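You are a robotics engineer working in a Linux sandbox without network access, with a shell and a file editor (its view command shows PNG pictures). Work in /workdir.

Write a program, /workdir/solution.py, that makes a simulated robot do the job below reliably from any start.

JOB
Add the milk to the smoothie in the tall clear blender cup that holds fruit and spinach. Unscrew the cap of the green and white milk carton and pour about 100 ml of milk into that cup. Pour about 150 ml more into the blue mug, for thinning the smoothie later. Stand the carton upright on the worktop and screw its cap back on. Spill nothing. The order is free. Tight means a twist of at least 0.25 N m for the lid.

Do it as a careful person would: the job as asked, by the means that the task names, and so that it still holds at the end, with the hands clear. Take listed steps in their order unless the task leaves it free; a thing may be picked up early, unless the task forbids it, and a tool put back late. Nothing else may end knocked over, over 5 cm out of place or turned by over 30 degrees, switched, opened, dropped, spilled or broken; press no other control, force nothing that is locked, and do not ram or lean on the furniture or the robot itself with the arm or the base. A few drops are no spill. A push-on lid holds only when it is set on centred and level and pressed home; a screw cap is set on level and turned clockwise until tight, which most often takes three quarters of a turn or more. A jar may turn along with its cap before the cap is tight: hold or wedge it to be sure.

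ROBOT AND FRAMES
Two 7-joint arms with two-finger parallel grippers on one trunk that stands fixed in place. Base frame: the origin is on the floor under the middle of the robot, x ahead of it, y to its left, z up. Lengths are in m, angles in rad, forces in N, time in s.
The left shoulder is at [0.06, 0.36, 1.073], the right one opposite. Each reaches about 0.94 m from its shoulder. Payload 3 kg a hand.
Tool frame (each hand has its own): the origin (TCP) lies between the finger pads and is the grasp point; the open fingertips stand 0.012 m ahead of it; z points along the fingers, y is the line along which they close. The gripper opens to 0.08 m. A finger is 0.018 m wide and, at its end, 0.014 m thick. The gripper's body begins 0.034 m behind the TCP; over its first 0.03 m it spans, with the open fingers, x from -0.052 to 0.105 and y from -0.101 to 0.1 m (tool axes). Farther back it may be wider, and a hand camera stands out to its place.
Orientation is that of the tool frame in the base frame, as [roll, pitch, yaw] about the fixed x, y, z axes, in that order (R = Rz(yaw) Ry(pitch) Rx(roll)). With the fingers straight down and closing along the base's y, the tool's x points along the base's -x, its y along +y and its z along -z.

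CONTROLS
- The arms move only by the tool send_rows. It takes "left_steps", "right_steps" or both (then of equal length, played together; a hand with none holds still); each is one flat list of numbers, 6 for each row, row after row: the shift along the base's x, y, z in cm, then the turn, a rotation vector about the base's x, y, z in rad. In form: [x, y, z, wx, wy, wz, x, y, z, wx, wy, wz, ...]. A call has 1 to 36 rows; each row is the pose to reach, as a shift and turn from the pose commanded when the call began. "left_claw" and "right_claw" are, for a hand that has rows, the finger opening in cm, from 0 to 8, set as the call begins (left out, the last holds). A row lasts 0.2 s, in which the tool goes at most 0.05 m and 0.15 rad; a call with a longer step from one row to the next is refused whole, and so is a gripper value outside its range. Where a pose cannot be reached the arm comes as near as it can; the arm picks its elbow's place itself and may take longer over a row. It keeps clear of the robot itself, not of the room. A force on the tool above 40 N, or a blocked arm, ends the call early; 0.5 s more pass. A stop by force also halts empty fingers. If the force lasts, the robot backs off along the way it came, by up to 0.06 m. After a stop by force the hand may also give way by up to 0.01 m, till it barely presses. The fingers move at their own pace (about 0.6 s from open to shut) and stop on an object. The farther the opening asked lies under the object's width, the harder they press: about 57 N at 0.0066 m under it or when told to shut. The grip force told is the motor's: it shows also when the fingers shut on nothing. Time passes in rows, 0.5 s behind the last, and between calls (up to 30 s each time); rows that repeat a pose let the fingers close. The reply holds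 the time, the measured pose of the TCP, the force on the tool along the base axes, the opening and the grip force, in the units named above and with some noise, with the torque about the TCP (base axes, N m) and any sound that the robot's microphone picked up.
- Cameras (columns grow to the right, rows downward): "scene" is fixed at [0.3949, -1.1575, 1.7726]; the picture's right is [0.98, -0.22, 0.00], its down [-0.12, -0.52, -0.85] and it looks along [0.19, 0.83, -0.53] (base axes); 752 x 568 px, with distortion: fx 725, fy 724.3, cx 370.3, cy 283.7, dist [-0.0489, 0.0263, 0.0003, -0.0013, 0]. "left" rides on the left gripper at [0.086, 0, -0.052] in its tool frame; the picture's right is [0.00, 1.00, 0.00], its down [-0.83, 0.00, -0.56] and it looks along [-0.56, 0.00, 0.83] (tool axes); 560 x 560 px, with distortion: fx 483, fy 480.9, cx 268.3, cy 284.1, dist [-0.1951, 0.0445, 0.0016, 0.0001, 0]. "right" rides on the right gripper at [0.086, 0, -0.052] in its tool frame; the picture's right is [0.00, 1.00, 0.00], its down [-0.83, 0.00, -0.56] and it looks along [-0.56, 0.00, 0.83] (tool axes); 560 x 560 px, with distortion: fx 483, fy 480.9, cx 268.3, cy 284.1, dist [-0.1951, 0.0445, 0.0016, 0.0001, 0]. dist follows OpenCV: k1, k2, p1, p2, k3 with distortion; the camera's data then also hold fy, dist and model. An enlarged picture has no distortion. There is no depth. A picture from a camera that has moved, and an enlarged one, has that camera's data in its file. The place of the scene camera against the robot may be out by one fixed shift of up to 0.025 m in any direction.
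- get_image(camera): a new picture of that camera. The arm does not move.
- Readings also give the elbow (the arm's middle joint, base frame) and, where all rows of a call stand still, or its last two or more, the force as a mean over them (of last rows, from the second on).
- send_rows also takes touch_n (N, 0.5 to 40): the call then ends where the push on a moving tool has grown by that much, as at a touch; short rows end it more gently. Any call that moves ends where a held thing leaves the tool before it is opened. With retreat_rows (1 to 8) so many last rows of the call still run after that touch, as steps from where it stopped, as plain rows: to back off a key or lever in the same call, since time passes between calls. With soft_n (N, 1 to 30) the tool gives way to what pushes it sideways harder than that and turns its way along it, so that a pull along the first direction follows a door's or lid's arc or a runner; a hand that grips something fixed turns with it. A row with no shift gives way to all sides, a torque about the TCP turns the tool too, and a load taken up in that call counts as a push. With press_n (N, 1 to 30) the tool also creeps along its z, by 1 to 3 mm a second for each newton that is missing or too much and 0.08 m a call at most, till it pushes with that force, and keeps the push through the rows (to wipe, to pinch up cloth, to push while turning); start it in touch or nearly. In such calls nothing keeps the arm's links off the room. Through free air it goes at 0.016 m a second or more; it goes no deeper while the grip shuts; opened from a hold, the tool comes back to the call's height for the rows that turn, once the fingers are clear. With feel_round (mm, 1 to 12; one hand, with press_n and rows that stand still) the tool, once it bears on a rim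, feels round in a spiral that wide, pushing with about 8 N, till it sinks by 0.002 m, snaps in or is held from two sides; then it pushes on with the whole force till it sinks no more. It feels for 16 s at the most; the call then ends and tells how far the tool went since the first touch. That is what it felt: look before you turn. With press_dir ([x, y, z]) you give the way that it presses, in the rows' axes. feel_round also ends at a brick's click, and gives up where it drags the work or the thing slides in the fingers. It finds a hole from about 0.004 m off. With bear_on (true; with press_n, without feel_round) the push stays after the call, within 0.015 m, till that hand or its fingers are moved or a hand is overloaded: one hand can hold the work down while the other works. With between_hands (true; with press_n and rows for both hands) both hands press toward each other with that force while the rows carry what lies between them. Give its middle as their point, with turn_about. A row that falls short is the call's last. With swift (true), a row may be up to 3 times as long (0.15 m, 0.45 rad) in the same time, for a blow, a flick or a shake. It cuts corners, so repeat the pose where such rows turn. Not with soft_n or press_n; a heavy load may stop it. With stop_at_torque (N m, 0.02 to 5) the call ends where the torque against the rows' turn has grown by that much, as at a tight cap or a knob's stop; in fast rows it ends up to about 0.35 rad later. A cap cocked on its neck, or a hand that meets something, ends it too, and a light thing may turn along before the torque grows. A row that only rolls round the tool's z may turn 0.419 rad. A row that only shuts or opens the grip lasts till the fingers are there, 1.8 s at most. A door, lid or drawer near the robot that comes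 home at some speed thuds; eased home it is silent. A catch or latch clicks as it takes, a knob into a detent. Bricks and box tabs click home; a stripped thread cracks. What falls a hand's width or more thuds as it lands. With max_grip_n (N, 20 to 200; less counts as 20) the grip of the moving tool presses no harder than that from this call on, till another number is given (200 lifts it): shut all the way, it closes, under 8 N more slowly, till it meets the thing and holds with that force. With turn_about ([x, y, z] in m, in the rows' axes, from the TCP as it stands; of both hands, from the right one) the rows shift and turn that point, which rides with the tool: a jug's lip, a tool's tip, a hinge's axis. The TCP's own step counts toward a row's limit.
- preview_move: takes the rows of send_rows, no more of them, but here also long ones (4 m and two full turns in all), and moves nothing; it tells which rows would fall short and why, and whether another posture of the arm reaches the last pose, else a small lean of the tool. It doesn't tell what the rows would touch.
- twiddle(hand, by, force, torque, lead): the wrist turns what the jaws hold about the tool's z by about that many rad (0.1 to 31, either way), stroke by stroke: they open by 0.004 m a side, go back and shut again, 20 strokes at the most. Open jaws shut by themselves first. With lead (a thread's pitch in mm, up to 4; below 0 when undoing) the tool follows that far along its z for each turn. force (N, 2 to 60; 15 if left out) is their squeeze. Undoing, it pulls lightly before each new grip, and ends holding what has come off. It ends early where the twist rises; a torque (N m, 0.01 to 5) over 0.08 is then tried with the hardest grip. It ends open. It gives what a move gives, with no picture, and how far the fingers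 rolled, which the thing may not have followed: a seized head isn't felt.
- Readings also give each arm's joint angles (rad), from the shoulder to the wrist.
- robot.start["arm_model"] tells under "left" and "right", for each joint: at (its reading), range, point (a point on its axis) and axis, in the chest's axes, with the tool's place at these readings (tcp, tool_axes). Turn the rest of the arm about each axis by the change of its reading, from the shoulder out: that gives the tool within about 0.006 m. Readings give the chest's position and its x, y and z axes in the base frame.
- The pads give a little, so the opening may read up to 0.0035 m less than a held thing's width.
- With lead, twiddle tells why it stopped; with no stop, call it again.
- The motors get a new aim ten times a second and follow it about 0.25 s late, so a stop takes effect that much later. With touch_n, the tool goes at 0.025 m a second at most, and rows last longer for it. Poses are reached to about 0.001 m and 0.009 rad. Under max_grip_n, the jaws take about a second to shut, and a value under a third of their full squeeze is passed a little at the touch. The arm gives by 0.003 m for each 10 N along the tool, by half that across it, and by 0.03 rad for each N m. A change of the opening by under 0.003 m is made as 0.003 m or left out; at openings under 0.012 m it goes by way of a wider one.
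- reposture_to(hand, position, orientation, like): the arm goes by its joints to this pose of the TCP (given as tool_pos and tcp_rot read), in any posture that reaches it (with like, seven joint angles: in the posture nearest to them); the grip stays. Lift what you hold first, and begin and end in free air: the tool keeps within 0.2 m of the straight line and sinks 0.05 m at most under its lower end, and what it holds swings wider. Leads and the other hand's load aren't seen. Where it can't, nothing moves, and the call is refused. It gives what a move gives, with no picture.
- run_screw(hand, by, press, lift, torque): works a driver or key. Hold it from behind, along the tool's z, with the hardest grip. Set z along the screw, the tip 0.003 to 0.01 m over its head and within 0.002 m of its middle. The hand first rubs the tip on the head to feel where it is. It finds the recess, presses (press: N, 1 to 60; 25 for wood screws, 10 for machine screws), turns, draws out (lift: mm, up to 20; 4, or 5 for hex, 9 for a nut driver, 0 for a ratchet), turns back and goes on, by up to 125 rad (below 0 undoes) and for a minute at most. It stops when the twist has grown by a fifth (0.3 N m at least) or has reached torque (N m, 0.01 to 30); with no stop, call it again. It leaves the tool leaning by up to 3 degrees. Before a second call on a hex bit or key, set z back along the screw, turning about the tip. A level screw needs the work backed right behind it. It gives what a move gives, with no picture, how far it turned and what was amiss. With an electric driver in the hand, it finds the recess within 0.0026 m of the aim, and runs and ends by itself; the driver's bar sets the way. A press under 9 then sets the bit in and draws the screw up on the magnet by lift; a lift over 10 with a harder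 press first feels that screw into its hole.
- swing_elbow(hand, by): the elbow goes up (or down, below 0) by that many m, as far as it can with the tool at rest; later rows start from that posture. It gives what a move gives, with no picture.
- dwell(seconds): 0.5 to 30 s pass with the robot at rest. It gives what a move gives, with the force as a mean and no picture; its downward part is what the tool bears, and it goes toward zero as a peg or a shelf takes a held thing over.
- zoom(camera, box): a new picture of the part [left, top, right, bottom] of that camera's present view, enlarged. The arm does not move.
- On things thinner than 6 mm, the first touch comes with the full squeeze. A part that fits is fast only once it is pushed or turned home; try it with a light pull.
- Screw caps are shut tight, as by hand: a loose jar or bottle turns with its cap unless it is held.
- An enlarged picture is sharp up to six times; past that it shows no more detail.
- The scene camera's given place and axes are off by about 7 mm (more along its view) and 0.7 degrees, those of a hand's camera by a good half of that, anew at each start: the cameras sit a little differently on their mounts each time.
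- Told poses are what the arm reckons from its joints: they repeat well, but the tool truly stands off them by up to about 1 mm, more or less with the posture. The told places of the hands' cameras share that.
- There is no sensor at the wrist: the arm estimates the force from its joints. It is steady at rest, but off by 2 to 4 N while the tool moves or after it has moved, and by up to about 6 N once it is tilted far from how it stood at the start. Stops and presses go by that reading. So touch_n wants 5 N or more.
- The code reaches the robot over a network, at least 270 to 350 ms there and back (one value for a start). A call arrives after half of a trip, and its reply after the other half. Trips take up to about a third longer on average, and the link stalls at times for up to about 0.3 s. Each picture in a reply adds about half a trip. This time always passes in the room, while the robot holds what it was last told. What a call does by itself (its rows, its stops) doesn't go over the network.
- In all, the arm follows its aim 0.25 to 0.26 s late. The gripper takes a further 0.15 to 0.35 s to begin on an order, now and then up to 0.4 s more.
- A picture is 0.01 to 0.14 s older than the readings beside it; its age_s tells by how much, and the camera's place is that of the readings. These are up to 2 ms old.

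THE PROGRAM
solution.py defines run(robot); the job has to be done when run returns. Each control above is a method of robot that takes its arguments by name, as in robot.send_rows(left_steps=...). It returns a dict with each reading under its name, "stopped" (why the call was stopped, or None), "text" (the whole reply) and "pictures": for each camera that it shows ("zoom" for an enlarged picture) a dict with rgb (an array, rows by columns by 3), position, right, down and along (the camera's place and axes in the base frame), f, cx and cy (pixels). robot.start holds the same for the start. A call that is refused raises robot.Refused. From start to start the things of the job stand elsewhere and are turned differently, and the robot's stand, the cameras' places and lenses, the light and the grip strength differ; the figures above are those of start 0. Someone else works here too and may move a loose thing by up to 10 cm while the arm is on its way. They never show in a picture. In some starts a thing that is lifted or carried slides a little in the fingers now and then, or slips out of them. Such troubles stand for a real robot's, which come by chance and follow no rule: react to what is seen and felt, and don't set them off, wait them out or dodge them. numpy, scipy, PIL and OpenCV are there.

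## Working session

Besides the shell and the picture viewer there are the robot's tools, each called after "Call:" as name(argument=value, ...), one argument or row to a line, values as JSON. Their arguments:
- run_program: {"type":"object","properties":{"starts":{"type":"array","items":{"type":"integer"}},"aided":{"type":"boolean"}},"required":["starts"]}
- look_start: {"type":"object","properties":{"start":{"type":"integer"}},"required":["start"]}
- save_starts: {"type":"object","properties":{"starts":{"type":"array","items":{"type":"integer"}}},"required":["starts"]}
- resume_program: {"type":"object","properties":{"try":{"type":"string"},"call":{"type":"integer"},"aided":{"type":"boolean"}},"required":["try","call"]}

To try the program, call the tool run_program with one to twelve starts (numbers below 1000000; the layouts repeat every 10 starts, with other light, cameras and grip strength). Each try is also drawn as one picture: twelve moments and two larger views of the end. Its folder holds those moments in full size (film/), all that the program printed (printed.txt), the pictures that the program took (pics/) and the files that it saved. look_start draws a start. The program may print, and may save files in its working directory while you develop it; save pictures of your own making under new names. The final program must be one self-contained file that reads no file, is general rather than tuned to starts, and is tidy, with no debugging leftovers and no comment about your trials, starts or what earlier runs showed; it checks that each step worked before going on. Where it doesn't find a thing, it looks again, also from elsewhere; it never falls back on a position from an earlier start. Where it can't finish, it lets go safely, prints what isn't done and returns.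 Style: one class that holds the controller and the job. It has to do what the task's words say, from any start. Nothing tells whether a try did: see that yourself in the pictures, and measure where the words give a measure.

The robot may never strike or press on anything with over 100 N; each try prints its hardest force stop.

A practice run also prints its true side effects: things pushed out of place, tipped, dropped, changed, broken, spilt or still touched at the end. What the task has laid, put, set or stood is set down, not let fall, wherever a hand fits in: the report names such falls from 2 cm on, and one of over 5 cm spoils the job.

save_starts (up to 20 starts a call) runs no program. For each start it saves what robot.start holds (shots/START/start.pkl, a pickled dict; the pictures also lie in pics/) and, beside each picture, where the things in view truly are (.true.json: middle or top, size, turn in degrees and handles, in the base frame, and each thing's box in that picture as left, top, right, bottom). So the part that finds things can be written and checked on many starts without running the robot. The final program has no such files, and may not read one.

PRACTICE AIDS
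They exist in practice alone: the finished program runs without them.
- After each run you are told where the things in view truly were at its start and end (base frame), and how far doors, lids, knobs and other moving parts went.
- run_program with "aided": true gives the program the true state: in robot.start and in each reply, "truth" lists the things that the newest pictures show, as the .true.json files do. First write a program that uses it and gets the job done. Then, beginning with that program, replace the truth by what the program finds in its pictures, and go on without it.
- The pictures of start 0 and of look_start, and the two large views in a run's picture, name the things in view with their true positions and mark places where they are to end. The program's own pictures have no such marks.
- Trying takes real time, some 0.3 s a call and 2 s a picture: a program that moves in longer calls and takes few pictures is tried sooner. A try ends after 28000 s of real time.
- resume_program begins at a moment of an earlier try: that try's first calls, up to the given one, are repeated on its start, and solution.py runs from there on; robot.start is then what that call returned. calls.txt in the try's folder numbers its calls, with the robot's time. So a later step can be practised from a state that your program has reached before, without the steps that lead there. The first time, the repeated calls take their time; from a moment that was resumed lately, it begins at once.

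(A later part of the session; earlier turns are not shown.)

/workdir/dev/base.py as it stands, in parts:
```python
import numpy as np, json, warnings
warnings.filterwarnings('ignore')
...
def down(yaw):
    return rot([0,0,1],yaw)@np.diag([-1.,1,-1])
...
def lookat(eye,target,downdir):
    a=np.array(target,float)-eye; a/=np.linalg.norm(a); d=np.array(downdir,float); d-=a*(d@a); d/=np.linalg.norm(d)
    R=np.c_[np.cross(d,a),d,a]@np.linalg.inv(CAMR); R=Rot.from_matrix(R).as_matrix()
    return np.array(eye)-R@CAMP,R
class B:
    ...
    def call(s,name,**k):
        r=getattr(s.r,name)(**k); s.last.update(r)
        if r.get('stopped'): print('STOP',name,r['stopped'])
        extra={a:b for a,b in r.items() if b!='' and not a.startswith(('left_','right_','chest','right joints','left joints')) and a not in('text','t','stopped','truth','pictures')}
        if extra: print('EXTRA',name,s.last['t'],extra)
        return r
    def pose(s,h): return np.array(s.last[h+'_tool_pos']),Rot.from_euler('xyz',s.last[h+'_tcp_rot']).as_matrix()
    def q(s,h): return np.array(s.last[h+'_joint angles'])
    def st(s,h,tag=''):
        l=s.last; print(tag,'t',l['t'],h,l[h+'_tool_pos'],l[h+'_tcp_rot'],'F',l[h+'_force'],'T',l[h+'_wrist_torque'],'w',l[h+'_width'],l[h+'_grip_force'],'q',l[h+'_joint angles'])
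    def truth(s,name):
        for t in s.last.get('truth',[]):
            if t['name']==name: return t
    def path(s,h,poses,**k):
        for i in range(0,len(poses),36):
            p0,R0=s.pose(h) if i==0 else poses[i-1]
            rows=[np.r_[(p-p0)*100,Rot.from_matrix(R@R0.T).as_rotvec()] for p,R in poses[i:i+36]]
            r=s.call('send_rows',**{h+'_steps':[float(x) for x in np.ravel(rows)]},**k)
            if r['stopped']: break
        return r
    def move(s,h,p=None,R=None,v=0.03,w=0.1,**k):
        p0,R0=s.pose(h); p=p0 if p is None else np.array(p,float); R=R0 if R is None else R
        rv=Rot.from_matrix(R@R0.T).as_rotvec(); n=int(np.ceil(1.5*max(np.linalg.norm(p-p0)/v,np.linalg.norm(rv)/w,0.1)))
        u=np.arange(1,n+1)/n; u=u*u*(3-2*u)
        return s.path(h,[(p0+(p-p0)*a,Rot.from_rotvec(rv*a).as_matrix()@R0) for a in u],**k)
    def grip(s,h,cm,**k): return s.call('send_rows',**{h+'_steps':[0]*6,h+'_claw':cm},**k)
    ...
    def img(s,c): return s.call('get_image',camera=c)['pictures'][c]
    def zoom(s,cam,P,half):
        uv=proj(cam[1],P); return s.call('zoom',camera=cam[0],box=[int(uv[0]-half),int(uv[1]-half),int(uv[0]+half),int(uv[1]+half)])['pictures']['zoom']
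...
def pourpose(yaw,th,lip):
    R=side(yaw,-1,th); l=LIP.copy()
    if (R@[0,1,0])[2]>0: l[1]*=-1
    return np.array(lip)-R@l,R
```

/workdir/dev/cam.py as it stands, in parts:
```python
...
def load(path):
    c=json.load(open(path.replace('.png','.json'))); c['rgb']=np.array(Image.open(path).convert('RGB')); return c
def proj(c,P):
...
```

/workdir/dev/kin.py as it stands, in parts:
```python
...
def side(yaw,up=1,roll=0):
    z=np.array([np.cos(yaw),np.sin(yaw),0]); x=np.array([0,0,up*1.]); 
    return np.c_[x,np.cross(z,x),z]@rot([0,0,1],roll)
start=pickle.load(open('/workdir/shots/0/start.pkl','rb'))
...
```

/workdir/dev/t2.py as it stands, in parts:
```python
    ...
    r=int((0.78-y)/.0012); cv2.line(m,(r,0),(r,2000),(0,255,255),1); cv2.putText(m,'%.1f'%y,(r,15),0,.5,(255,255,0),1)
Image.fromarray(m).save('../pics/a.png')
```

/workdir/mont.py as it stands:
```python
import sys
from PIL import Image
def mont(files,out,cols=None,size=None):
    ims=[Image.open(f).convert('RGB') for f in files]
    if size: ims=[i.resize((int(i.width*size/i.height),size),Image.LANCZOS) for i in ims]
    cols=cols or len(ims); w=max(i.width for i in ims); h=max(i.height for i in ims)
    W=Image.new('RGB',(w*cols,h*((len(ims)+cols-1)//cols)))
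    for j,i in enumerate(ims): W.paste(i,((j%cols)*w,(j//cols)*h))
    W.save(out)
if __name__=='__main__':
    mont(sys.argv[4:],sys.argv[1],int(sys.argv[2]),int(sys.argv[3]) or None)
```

View /workdir/pics/a.png

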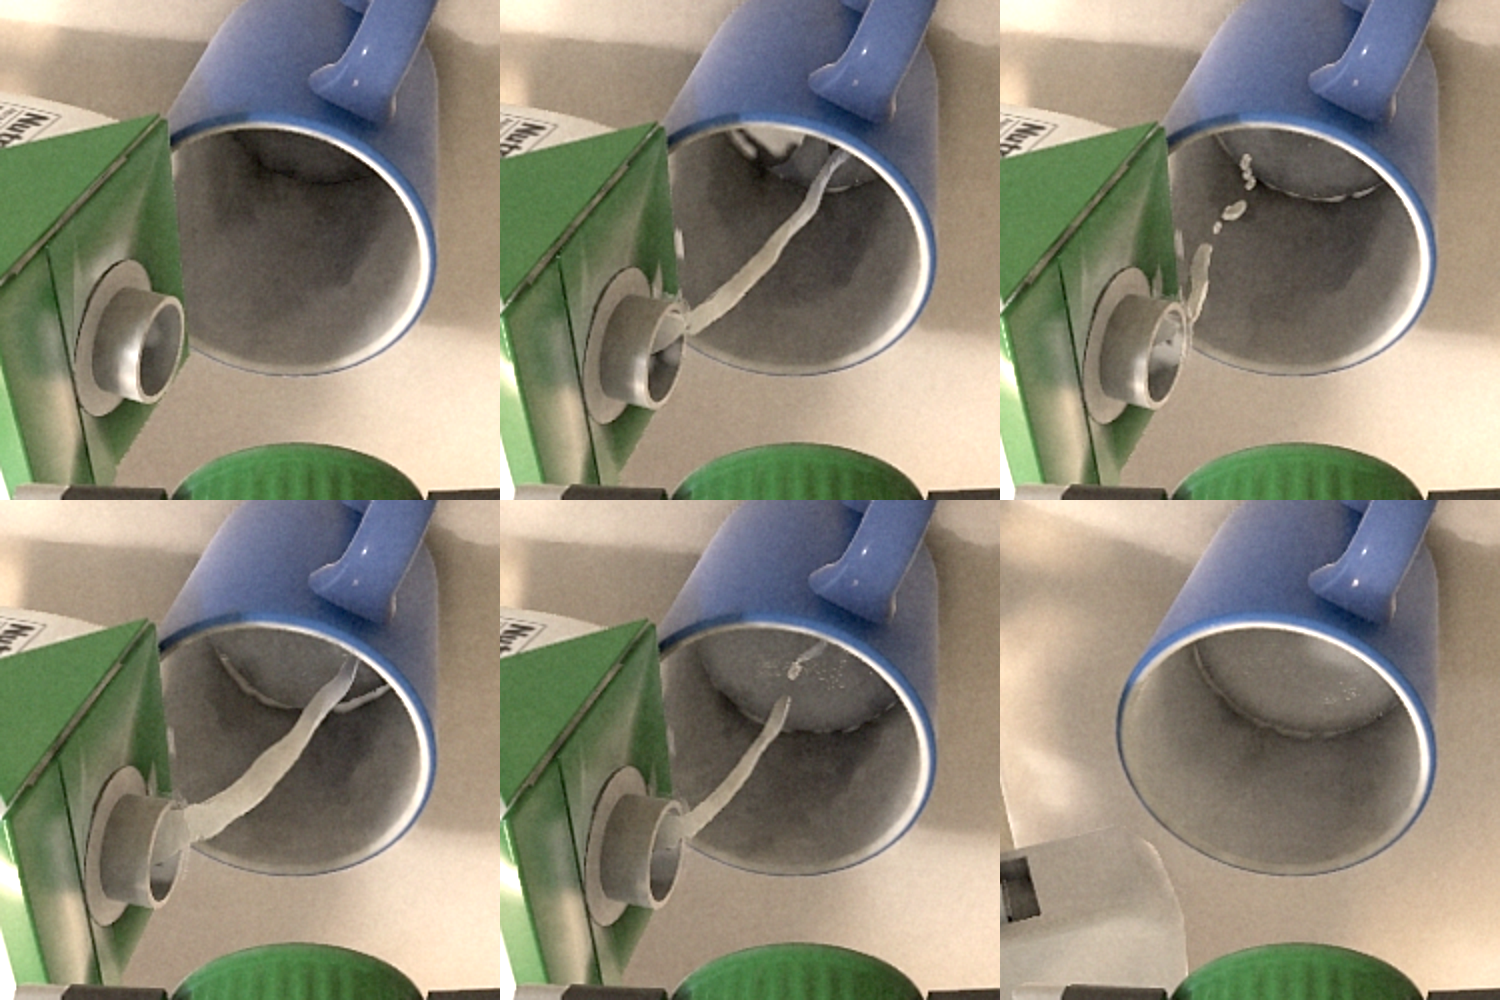

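```bash
cd /workdir/dev; cat > t3.py <<'EOF'
from cam import *
from scipy.optimize import minimize
from scipy.ndimage import map_coordinates, gaussian_filter
out=[]
for n in ['079','084','086','089','091']:
    c=load(f'../runs/004_start9/pics/{n}_left.png'); im=c['rgb'].astype(float); g=gaussian_filter(im[...,0],0.7)
    ang=np.radians(np.arange(-60,150,2.))
    def S(img,P): uv=proj(c,P); return map_coordinates(img,[uv[...,1],uv[...,0]],order=1)
    def ring(x,y,r,z,a=ang): return np.stack([x+r*np.cos(a),y+r*np.sin(a),z+0*a],-1)
    f=lambda v:-np.mean(S(g,ring(v[0],v[1],v[2],0.995)))
    best=min((minimize(f,[0.63+dx,0.311+dy,0.036],method='Nelder-Mead',options=dict(initial_simplex=np.array([0.63+dx,0.311+dy,0.036])+np.r_[np.zeros((1,3)),np.eye(3)*.001])) for dx in(-.003,0,.003) for dy in(-.003,0,.003)),key=lambda r:r.fun)
    x,y,r=best.x; print(n,best.x,best.fun)
    A,Z=np.meshgrid(np.radians(np.arange(-190,-10,0.5)),np.arange(1.0,0.895,-0.00025))
    P=np.stack([x+0.0345*np.cos(A),y+0.0345*np.sin(A),Z],-1)
    o=np.stack([S(im[...,k],P) for k in range(3)],-1); o=(o*2).clip(0,255).astype('u1')
    for z in np.arange(.9,1,.01): cv2.putText(o,'-%.2f'%z,(0,int((1-z)/.00025)+4),0,.4,(255,255,0),1)
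    out.append(o)
Image.fromarray(np.hstack(out)).save('../pics/a.png')
EOF
python3 t3.py
```

```text
079 [0.64022663 0.30107613 0.09605891] -168.60595918143187
084 [0.64195523 0.30304337 0.09628942] -173.6387998103786
086 [0.64115013 0.30230667 0.09779287] -165.57282319361323
089 [0.63852173 0.30301517 0.09910607] -153.06481956622017
091 [0.63774435 0.31183685 0.10312008] -159.01826751961087
```

View /workdir/pics/a.png

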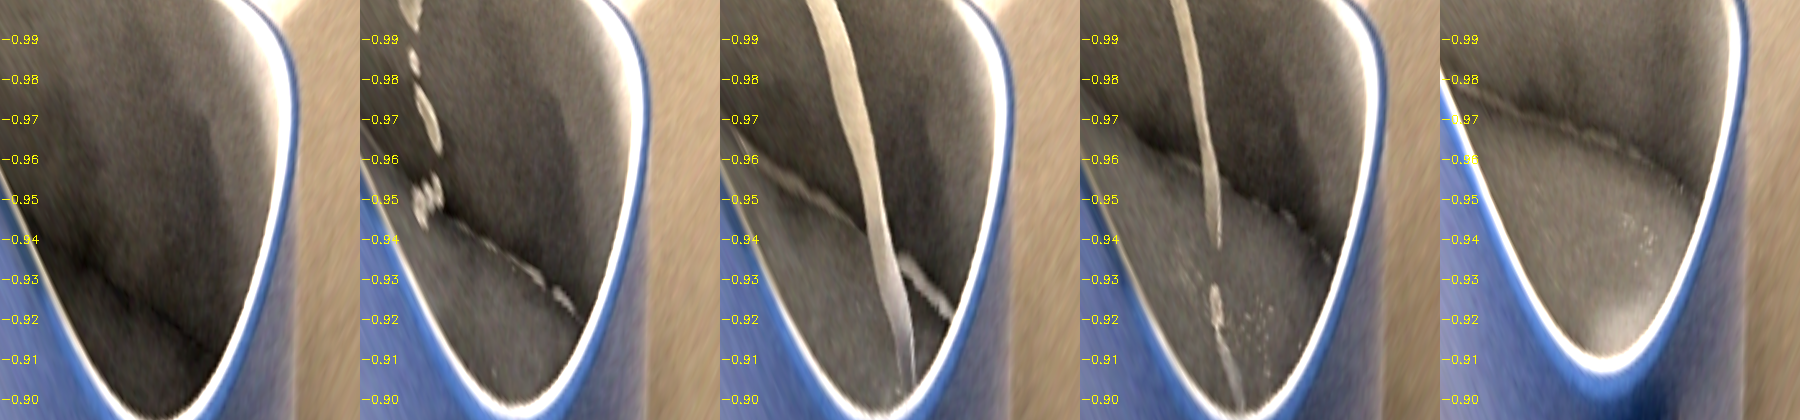

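```bash
cd /workdir; python3 - <<'EOF'
s=open('dev/base.py').read()
s=s.replace("r=getattr(s.r,name)(**k); s.last.update(r)","t0=time.time(); r=getattr(s.r,name)(**k); s.last.update(r); open('timing.txt','a').write('%s %s %.1f\\n'%(name,s.last['t'],time.time()-t0))").replace("import numpy as np, json","import time, numpy as np, json")
open('dev/base.py','w').write(s)
EOF
cat > solution.py <<'EOF'
import sys; sys.path.insert(0,'/workdir/dev')
from base import *
def run(robot):
    b=B(robot); M=np.array([0.856,0.048,1.038])
    pl,Rl=b.pose('left'); ql=b.q('left'); b.move('left',pl+[0,0,.1])
    p,R=lookat(np.array([0.856-0.10,0.048+0.22,1.06]),[0.856,0.048,0.985],[0,0,1]); print(p,R)
    b.move('left',p+[0,0.03,.1],R); b.move('left',p,R); b.st('left'); im=b.img('left'); Z=lambda: b.zoom(('left',im),[0.856,0.048,0.955],130)
    Z()
    pr,Rr=b.pose('right'); b.move('right',pr+[0,0,.09],v=0.015)
    y=np.radians(80); d=np.array([np.sin(y),-np.cos(y),0])
    def pp(deg):
        th=np.radians(deg); k=max(0,76-deg)
        return pourpose(y,th,M+d*(-0.012-k*0.0022)+[0,0,0.042+k*0.0019])
    b.move('right',*pp(0.1),v=0.02); b.st('right')
    b.path('right',[pp(a) for a in np.linspace(2,78,30)]); b.st('right'); b.img('left')
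    for a in (81,84,86):
        b.path('right',[pp(x) for x in np.linspace(a-2,a,3)]); b.st('right',a); b.img('left')
        r=b.call('dwell',seconds=2); Z()
    r=b.call('dwell',seconds=2); b.img('left')
    b.path('right',[pp(x) for x in np.linspace(a-4,0.1,25)]); b.st('right'); b.img('left'); Z()
    b.move('right',pr+[0,0,.09],Rr); b.move('right',pr,Rr,v=0.015); b.st('right')
    b.move('left',p+[0,0.03,.1],R); b.move('left',pl+[0,0,.05],Rl); b.img('left'); b.st('left')
    b.move('left',pl+[0,0,.005],Rl,v=0.01); b.img('left'); b.st('left')
    r=b.call('send_rows',left_steps=[0]*30,press_n=6); b.st('left'); b.img('left'); print(b.truth('lid'))
    r=b.call('twiddle',hand='left',by=12,force=40,torque=0.45,lead=3); print(r['text']); b.img('left'); print(b.truth('lid'))
EOF
```

```text
(no output)
```

Call:
resume_program(
  try="003_start9",
  call=19,
  aided=true,
)

```text
start 9: the program ran to its end; ended at 155 s after 37 calls; force stops 0; side effects: milk carton is still touched; picture: runs/005_start9/film.png
truly, at the start (base frame, m): milk carton middle [0.635, -0.213, 1.016], turned 84.0 degrees; tall blender cup middle [0.856, 0.048, 0.969], turned -75.0 degrees; mug middle [0.627, 0.307, 0.947], turned 65.0 degrees; worktop top [0.86, -0.09, 0.9], turned -90.0 degrees; lid middle [0.635, -0.213, 1.131], turned 84.0 degrees
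truly, at the end (base frame, m): milk carton middle [0.621, -0.049, 1.017], turned 90.0 degrees; tall blender cup middle [0.856, 0.048, 0.969], turned -75.0 degrees; mug middle [0.627, 0.307, 0.947], turned 65.0 degrees; worktop top [0.86, -0.09, 0.9], turned -90.0 degrees; lid middle [0.621, -0.049, 1.131], turned -131.0 degrees; honey bottle middle [0.868, -0.093, 0.966], turned 138.0 degrees; spinach leaf middle [0.853, 0.077, 0.998], turned 21.0 degrees; measuring cup middle [0.896, -0.114, 0.922], turned -72.0 degrees; honey cap middle [0.898, -0.051, 0.93], turned 138.0 degrees; honey lid middle [0.924, -0.027, 0.949], turned to 123.2 degrees (shut 0.0, open 165.0); pulse key middle [0.955, -0.003, 1.037], slid to -0.0 (shut 0.0, open 0.004); speed dial middle [0.968, -0.05, 1.036], turned to 0.0 degrees (shut 0.0, open 110.0); spinach bowl middle [0.835, -0.37, 0.934], turned -90.0 degrees; drive coupling middle [1.011, -0.009, 1.048], turned to -0.0 degrees (shut 0.0, open 360.0); blender base middle [1.011, -0.009, 0.988], turned -70.0 degrees; safety collar middle [1.011, -0.009, 1.076], slid to -0.0 (shut 0.0, open 0.002)
truly, parts that move: honey lid turns from 0 (shut) to 165 (open) degrees: 123.2 at the start, 123.2 to 123.2 on the way, 123.2 at the end; pulse key slides from 0 (shut) to 4 (open) mm: -0 at the start, -0 to -0 on the way, -0 at the end; kitchen scale tare button slides from 0 (shut) to 2 (open) mm: -0 at the start, -0 to -0 on the way, -0 at the end; safety collar slides from 0 (shut) to 2 (open) mm: -0 at the start, -0 to -0 on the way, -0 at the end; speed dial turns from 0 (shut) to 110 (open) degrees: 0 at the start, 0 to 0 on the way, 0 at the end; drive coupling turns from 0 (shut) to 360 (open) degrees: -0 at the start, -0 to -0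 on the way, -0 at the end
 0.188, 1.529, 1.836, 1.045, -0.857]
84 t 97.4 right [0.7357, 0.0641, 1.0789] [1.569, 0.105, 2.97] F [-0.2, -0.8, -8.7] T [0.21, 0.01, -0.05] w 0.0664 53.7 q [0.241, 0.641, 0.19, 1.525, 1.826, 1.049, -0.794]
86 t 102.6 right [0.7373, 0.0636, 1.0833] [1.571, 0.073, 2.963] F [0.5, -1.0, -6.8] T [0.35, -0.1, -0.34] w 0.0664 54.2 q [0.241, 0.635, 0.192, 1.524, 1.826, 1.038, -0.757]
 t 115.6 right [0.668, 0.0757, 1.1158] [1.796, 1.557, -3.093] F [0.7, 0.0, -6.0] T [0.22, 0.19, -0.2] w 0.0664 53.9 q [0.33, 0.414, 0.141, 1.777, 1.93, 1.033, -2.29]
 t 121.8 right [0.6204, -0.0538, 1.0257] [1.094, 1.571, 2.658] F [0.5, 0.0, -3.6] T [0.09, 0.21, -0.09] w 0.0664 53.8 q [0.141, 0.405, 0.058, 2.03, 1.712, 1.422, -2.445]
 t 131.5 left [0.6208, -0.052, 1.1976] [-3.138, 0.009, -2.101] F [0.7, 1.7, 0.4] T [-0.23, 0.18, -0.18] w 0.0258 52.4 q [0.592, 0.51, 0.068, 1.028, -0.042, 1.602, 1.691]
 t 134.2 left [0.6207, -0.0511, 1.1514] [-3.14, 0.009, -2.093] F [1.3, -0.1, 0.4] T [-0.1, 0.21, 0.0] w 0.0258 51.9 q [0.588, 0.469, 0.066, 1.21, -0.04, 1.463, 1.702]
 t 136.6 left [0.6204, -0.0513, 1.1428] [3.14, 0.009, -2.093] F [0.9, 0.4, 3.1] T [0.04, 0.43, -0.13] w 0.0258 51.8 q [0.588, 0.469, 0.066, 1.232, -0.04, 1.445, 1.702]
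{'name': 'lid', 'centre': [0.621, -0.05, 1.134], 'size': [0.027, 0.027, 0.011], 'yaw': 138.0, 'tilt': 0, 'foot_top_z': [1.129, 1.14]}
STOP twiddle the twist at the wrist rose to the torque asked for
EXTRA twiddle 154.8 {'fingers rolled': 4.451, 'strokes': 3}
t: 154.8
left_tool_pos: [0.6206, -0.0503, 1.1404]
left_tcp_rot: [-3.133, -0.009, 0.326]
left_force: [1.8, 0.5, 0.3]
left_mean force: [1.8, 0.53, 0.18]
left_wrist_torque: [-0.13, 0.35, -0.2]
left_width: 0.0412
left_grip_force: 0.1
left_joint angles: [0.237, 0.522, 0.565, 1.237, -0.283, 1.461, -2.042]
left_elbow: [0.2609, 0.266, 1.3119]
right_tool_pos: [0.6203, -0.054, 1.0258]
right_tcp_rot: [2.377, 1.57, -2.342]
right_force: [-0.5, 1.1, -6.5]
right_mean force: [-0.59, 0.87, -6.09]
right_wrist_torque: [0.21, -0.09, -0.29]
right_width: 0.0664
right_grip_force: 53.7
right_joint angles: [0.141, 0.403, 0.059, 2.032, 1.712, 1.424, -2.449]
right_elbow: [0.2571, -0.3269, 1.331]
chest position: [0.0, -0.0001, 1.0731]
chest axes: [[1.0, 0.0, -0.0001], [0.0, 1.0, 0.0], [0.0001, 0.0, 1.0]]
fingers rolled: 4.451
strokes: 3
stopped: the twist at the wrist rose to the torque asked for
{'name': 'lid', 'centre': [0.621, -0.049, 1.131], 'size': [0.027, 0.027, 0.011], 'yaw': -131.0, 'tilt': 0, 'foot_top_z': [1.126, 1.137]}
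```

```bash
cd /workdir; d=$(ls -d runs/* | tail -1); cat $d/timing.txt | tr '\n' ';'; grep -v "^\[{" $d/printed.txt | cut -c1-200 | head -24; python3 mont.py pics/a.png 5 360 $(ls $d/pics/*.png | grep -v 000_)
```

```text
send_rows 66.7 5.9;send_rows 74.4 27.0;send_rows 76.5 6.2;get_image 76.5 2.5;zoom 76.5 2.9;send_rows 80.3 7.7;send_rows 83.3 11.5;send_rows 90.1 37.0;get_image 90.1 14.4;send_rows 92.1 35.3;get_image 92.1 18.6;dwell 95.4 115.1;zoom 95.4 16.3;send_rows 97.4 58.2;get_image 97.4 16.4;dwell 100.7 110.9;zoom 100.7 19.4;send_rows 102.6 72.8;get_image 102.6 20.7;dwell 105.9 157.4;zoom 105.9 23.6;dwell 109.3 152.5;get_image 109.3 17.2;send_rows 115.6 147.9;get_image 115.6 6.8;zoom 115.6 6.2;send_rows 119.0 11.2;send_rows 121.8 8.1;send_rows 123.9 8.1;send_rows 131.5 21.1;get_image 131.5 5.5;send_rows 134.2 6.0;get_image 134.2 3.4;send_rows 136.6 5.2;get_image 136.6 4.0;twiddle 154.8 43.3;get_image 154.8 5.1;[0.7972 0.1773 1.073 ] [[-0.3234  0.9104  0.2582]
 [ 0.7114  0.4138 -0.568 ]
 [-0.6239  0.     -0.7815]]
 t 76.5 left [0.7969, 0.1768, 1.072] [3.137, 0.672, 1.997] F [0.6, 0.3, 2.3] T [-0.02, 0.18, -0.09] w 0.0258 52.1 q [-0.089, 0.511, 0.305, 1.524, 0.565, 0.812, -1.323]
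 t 83.3 right [0.6686, 0.0763, 1.116] [-2.611, 1.571, -1.219] F [-0.4, -0.6, -6.6] T [0.02, 0.01, -0.12] w 0.0664 54.6 q [0.335, 0.415, 0.134, 1.773, 1.932, 1.038, -2.304]
 t 90.1 right [0.7371, 0.0634, 1.0675] [1.565, 0.21, 2.969] F [-0.8, 1.0, -8.4] T [0.35, -0.12, -0.41] w 0.0664 53.8 q [0.244, 0.66, 0.183, 1.524, 1.836, 1.059, -0.918]
81 t 92.1 right [0.7368, 0.0637, 1.0736] [1.569, 0.157, 2.962] F [-0.4, -0.1, -8.7] T [0.28, 0.02, -0.23] w 0.0664 53.9 q [0.244, 0.646, 0.188, 1.529, 1.836, 1.045, -0.857]
84 t 97.4 right [0.7357, 0.0641, 1.0789] [1.569, 0.105, 2.97] F [-0.2, -0.8, -8.7] T [0.21, 0.01, -0.05] w 0.0664 53.7 q [0.241, 0.641, 0.19, 1.525, 1.826, 1.049, -0.794]
86 t 102.6 right [0.7373, 0.0636, 1.0833] [1.571, 0.073, 2.963] F [0.5, -1.0, -6.8] T [0.35, -0.1, -0.34] w 0.0664 54.2 q [0.241, 0.635, 0.192, 1.524, 1.826, 1.038, -0.757]
 t 115.6 right [0.668, 0.0757, 1.1158] [1.796, 1.557, -3.093] F [0.7, 0.0, -6.0] T [0.22, 0.19, -0.2] w 0.0664 53.9 q [0.33, 0.414, 0.141, 1.777, 1.93, 1.033, -2.29]
 t 121.8 right [0.6204, -0.0538, 1.0257] [1.094, 1.571, 2.658] F [0.5, 0.0, -3.6] T [0.09, 0.21, -0.09] w 0.0664 53.8 q [0.141, 0.405, 0.058, 2.03, 1.712, 1.422, -2.445]
 t 131.5 left [0.6208, -0.052, 1.1976] [-3.138, 0.009, -2.101] F [0.7, 1.7, 0.4] T [-0.23, 0.18, -0.18] w 0.0258 52.4 q [0.592, 0.51, 0.068, 1.028, -0.042, 1.602, 1.691]
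 t 134.2 left [0.6207, -0.0511, 1.1514] [-3.14, 0.009, -2.093] F [1.3, -0.1, 0.4] T [-0.1, 0.21, 0.0] w 0.0258 51.9 q [0.588, 0.469, 0.066, 1.21, -0.04, 1.463, 1.702]
 t 136.6 left [0.6204, -0.0513, 1.1428] [3.14, 0.009, -2.093] F [0.9, 0.4, 3.1] T [0.04, 0.43, -0.13] w 0.0258 51.8 q [0.588, 0.469, 0.066, 1.232, -0.04, 1.445, 1.702]
{'name': 'lid', 'centre': [0.621, -0.05, 1.134], 'size': [0.027, 0.027, 0.011], 'yaw': 138.0, 'tilt': 0, 'foot_top_z': [1.129, 1.14]}
STOP twiddle the twist at the wrist rose to the torque asked for
EXTRA twiddle 154.8 {'fingers rolled': 4.451, 'strokes': 3}
t: 154.8
left_tool_pos: [0.6206, -0.0503, 1.1404]
left_tcp_rot: [-3.133, -0.009, 0.326]
left_force: [1.8, 0.5, 0.3]
left_mean force: [1.8, 0.53, 0.18]
left_wrist_torque: [-0.13, 0.35, -0.2]
left_width: 0.0412
```

View /workdir/pics/a.png

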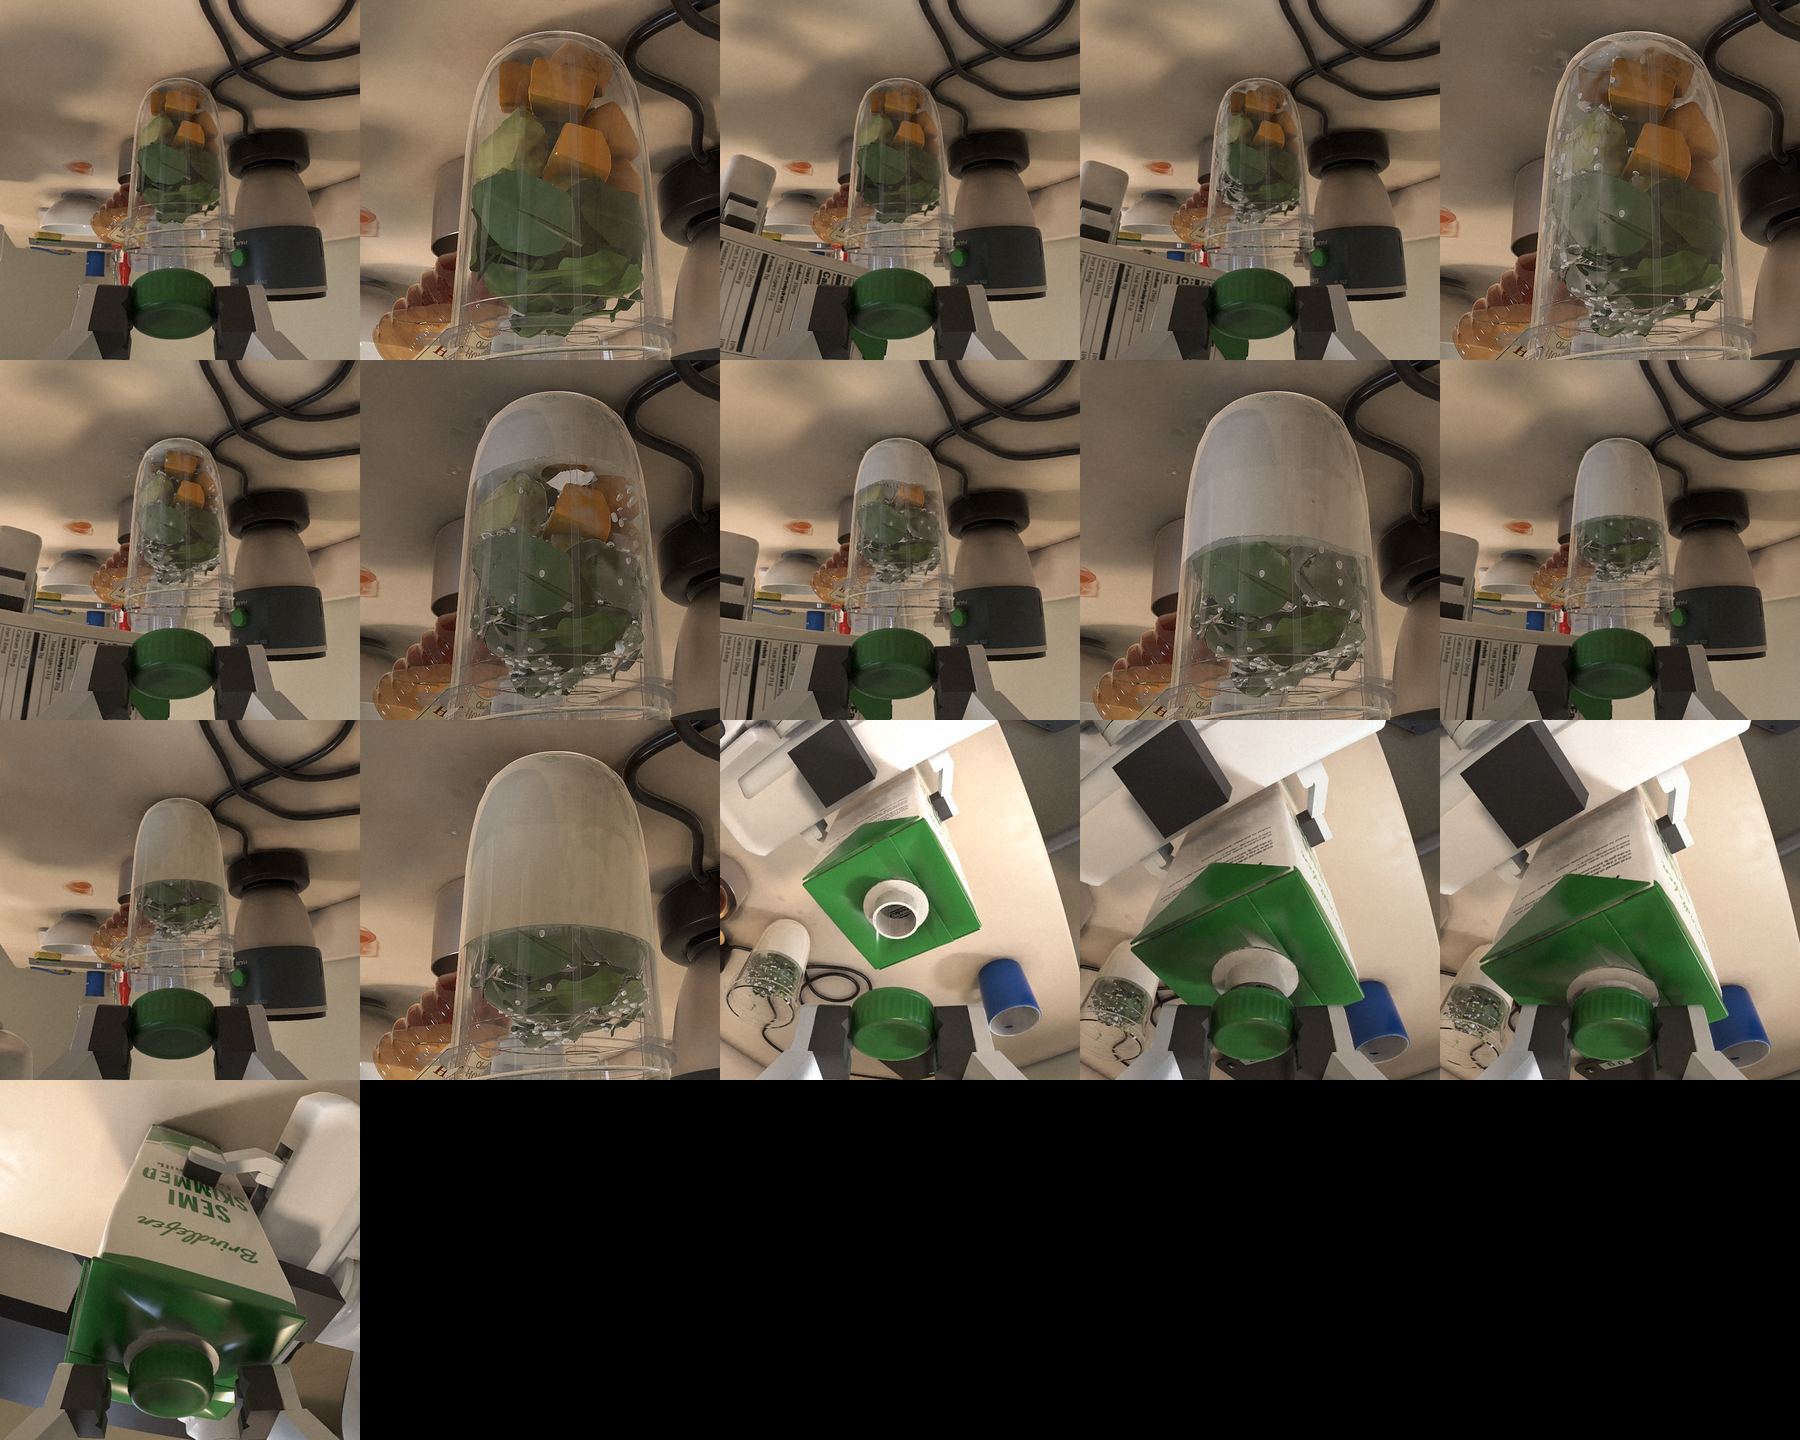

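```bash
cd /workdir; cat >> dev/base.py <<'EOF'
def both(b,goals,v=0.04,w=0.13,**k):
    n=1; D={}
    for h,(p,R) in goals.items():
        p0,R0=b.pose(h); D[h]=(np.array(p)-p0,Rot.from_matrix(R@R0.T).as_rotvec())
        n=max(n,int(np.ceil(1.25*max(np.linalg.norm(D[h][0])/v,np.linalg.norm(D[h][1])/w))))
    u=np.arange(1,n+1)/n; u=0.5*u+0.5*u*u*(3-2*u)
    return b.call('send_rows',**{h+'_steps':[float(x) for a in u for x in np.r_[d*a*100,rv*a]] for h,(d,rv) in D.items()},**k)
def snap(b,c,tag):
    im=b.img(c); im=dict(im); im['tool']=b.pose(c) if c!='scene' else None; im['truth']=b.last.get('truth'); im['q']=b.q(c) if c!='scene' else None
    pickle.dump(im,open(f'{tag}.pkl','wb')); return im
EOF
cat > solution.py <<'EOF'
import sys; sys.path.insert(0,'/workdir/dev')
from base import *
def run(robot):
    b=B(robot); T={t['name']:t for t in robot.start['truth']}; t0=time.time(); print('wall',time.strftime('%X'))
    both(b,{'left':([0.36,0.25,1.42],down(0)),'right':([0.36,-0.27,1.42],down(0))})
    snap(b,'left','survey_left'); snap(b,'right','survey_right')
    c=T['milk carton']; C=np.array(c['centre'][:2]); yaw=np.radians((c['yaw']-45)%90+45)
    both(b,{'left':([0.45,0.36,1.35],down(0)),'right':(np.r_[C,1.236],down(yaw-np.pi/2))}); snap(b,'right','top0')
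    c=b.truth('milk carton')
    if np.linalg.norm(C-c['centre'][:2])>0.002: print('MOVED',c); C=np.array(c['centre'][:2]); yaw=np.radians((c['yaw']-45)%90+45)
    both(b,{'right':(np.r_[C,1.236],down(yaw))}); snap(b,'right','top1')
    both(b,{'right':(np.r_[C,1.166],down(yaw))}); snap(b,'right','top2')
    c=b.truth('milk carton')
    if np.linalg.norm(C-c['centre'][:2])>0.002: print('MOVED',c); C=np.array(c['centre'][:2]); yaw=np.radians((c['yaw']-45)%90+45); both(b,{'right':(np.r_[C,1.166],down(yaw))})
    b.move('right',np.r_[C,1.106],down(yaw),v=0.01,touch_n=10); b.st('right','down')
    b.grip('right',0); b.st('right','grip')
    b.move('right',np.r_[C,1.122],down(yaw),v=0.006); b.st('right','up')
    mug=np.array(T['mug']['centre'][:2]); edge=T['worktop']['top'][0]-0.355
    W=np.array([max(edge+0.06,0.58),min(0.0,mug[1]-0.14)])
    b.move('right',np.r_[W,1.122],down(np.pi/2),v=0.025); b.st('right','carried')
    for dz in(0.006,-0.006):
        b.call('send_rows',right_steps=[0,0,dz*100,0,0,0]*1+[0,0,dz*100,0,0,0]*3); print('w',b.last['right_mean force'])
    b.move('right',np.r_[W,1.102],down(np.pi/2),v=0.005); b.st('right','set')
    b.grip('right',8)
    b.move('right',np.r_[W,1.166],down(np.pi/2),v=0.02); snap(b,'right','top3'); print(b.truth('milk carton'))
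    for dz in(0.006,-0.006):
        b.call('send_rows',right_steps=[0,0,dz*100,0,0,0]*1+[0,0,dz*100,0,0,0]*3); print('w0',b.last['right_mean force'])
    K=np.array(T['tall blender cup']['centre'][:2])
    both(b,{'right':(np.r_[W+[0,-.25],1.2],down(np.pi/2))})
    both(b,{'right':(np.r_[W+[0,-.14],1.06],side(np.pi/2,-1)),'left':(np.r_[mug+[-.06,0],1.2],down(0))}); b.st('right','side'); snap(b,'left','mug0')
    d=K-[0.06,0.36]; d/=np.linalg.norm(d); az=np.arctan2(d[1],d[0])
    both(b,{'left':lookat(np.r_[K-d*0.19,1.24],np.r_[K,1.0],np.r_[d,0])}); b.st('left','cup'); snap(b,'left','cup0')
    both(b,{'left':(np.r_[W,1.216],down(0))}); b.st('left','cap'); snap(b,'left','cap0')
    both(b,{'left':(np.r_[W,1.216],down(-np.pi/2))}); snap(b,'left','cap1')
    both(b,{'left':(np.r_[W,1.166],down(-np.pi))}); b.st('left','cap'); snap(b,'left','cap2')
    print('wall',time.strftime('%X'),time.time()-t0)
EOF
```

```text
(no output)
```

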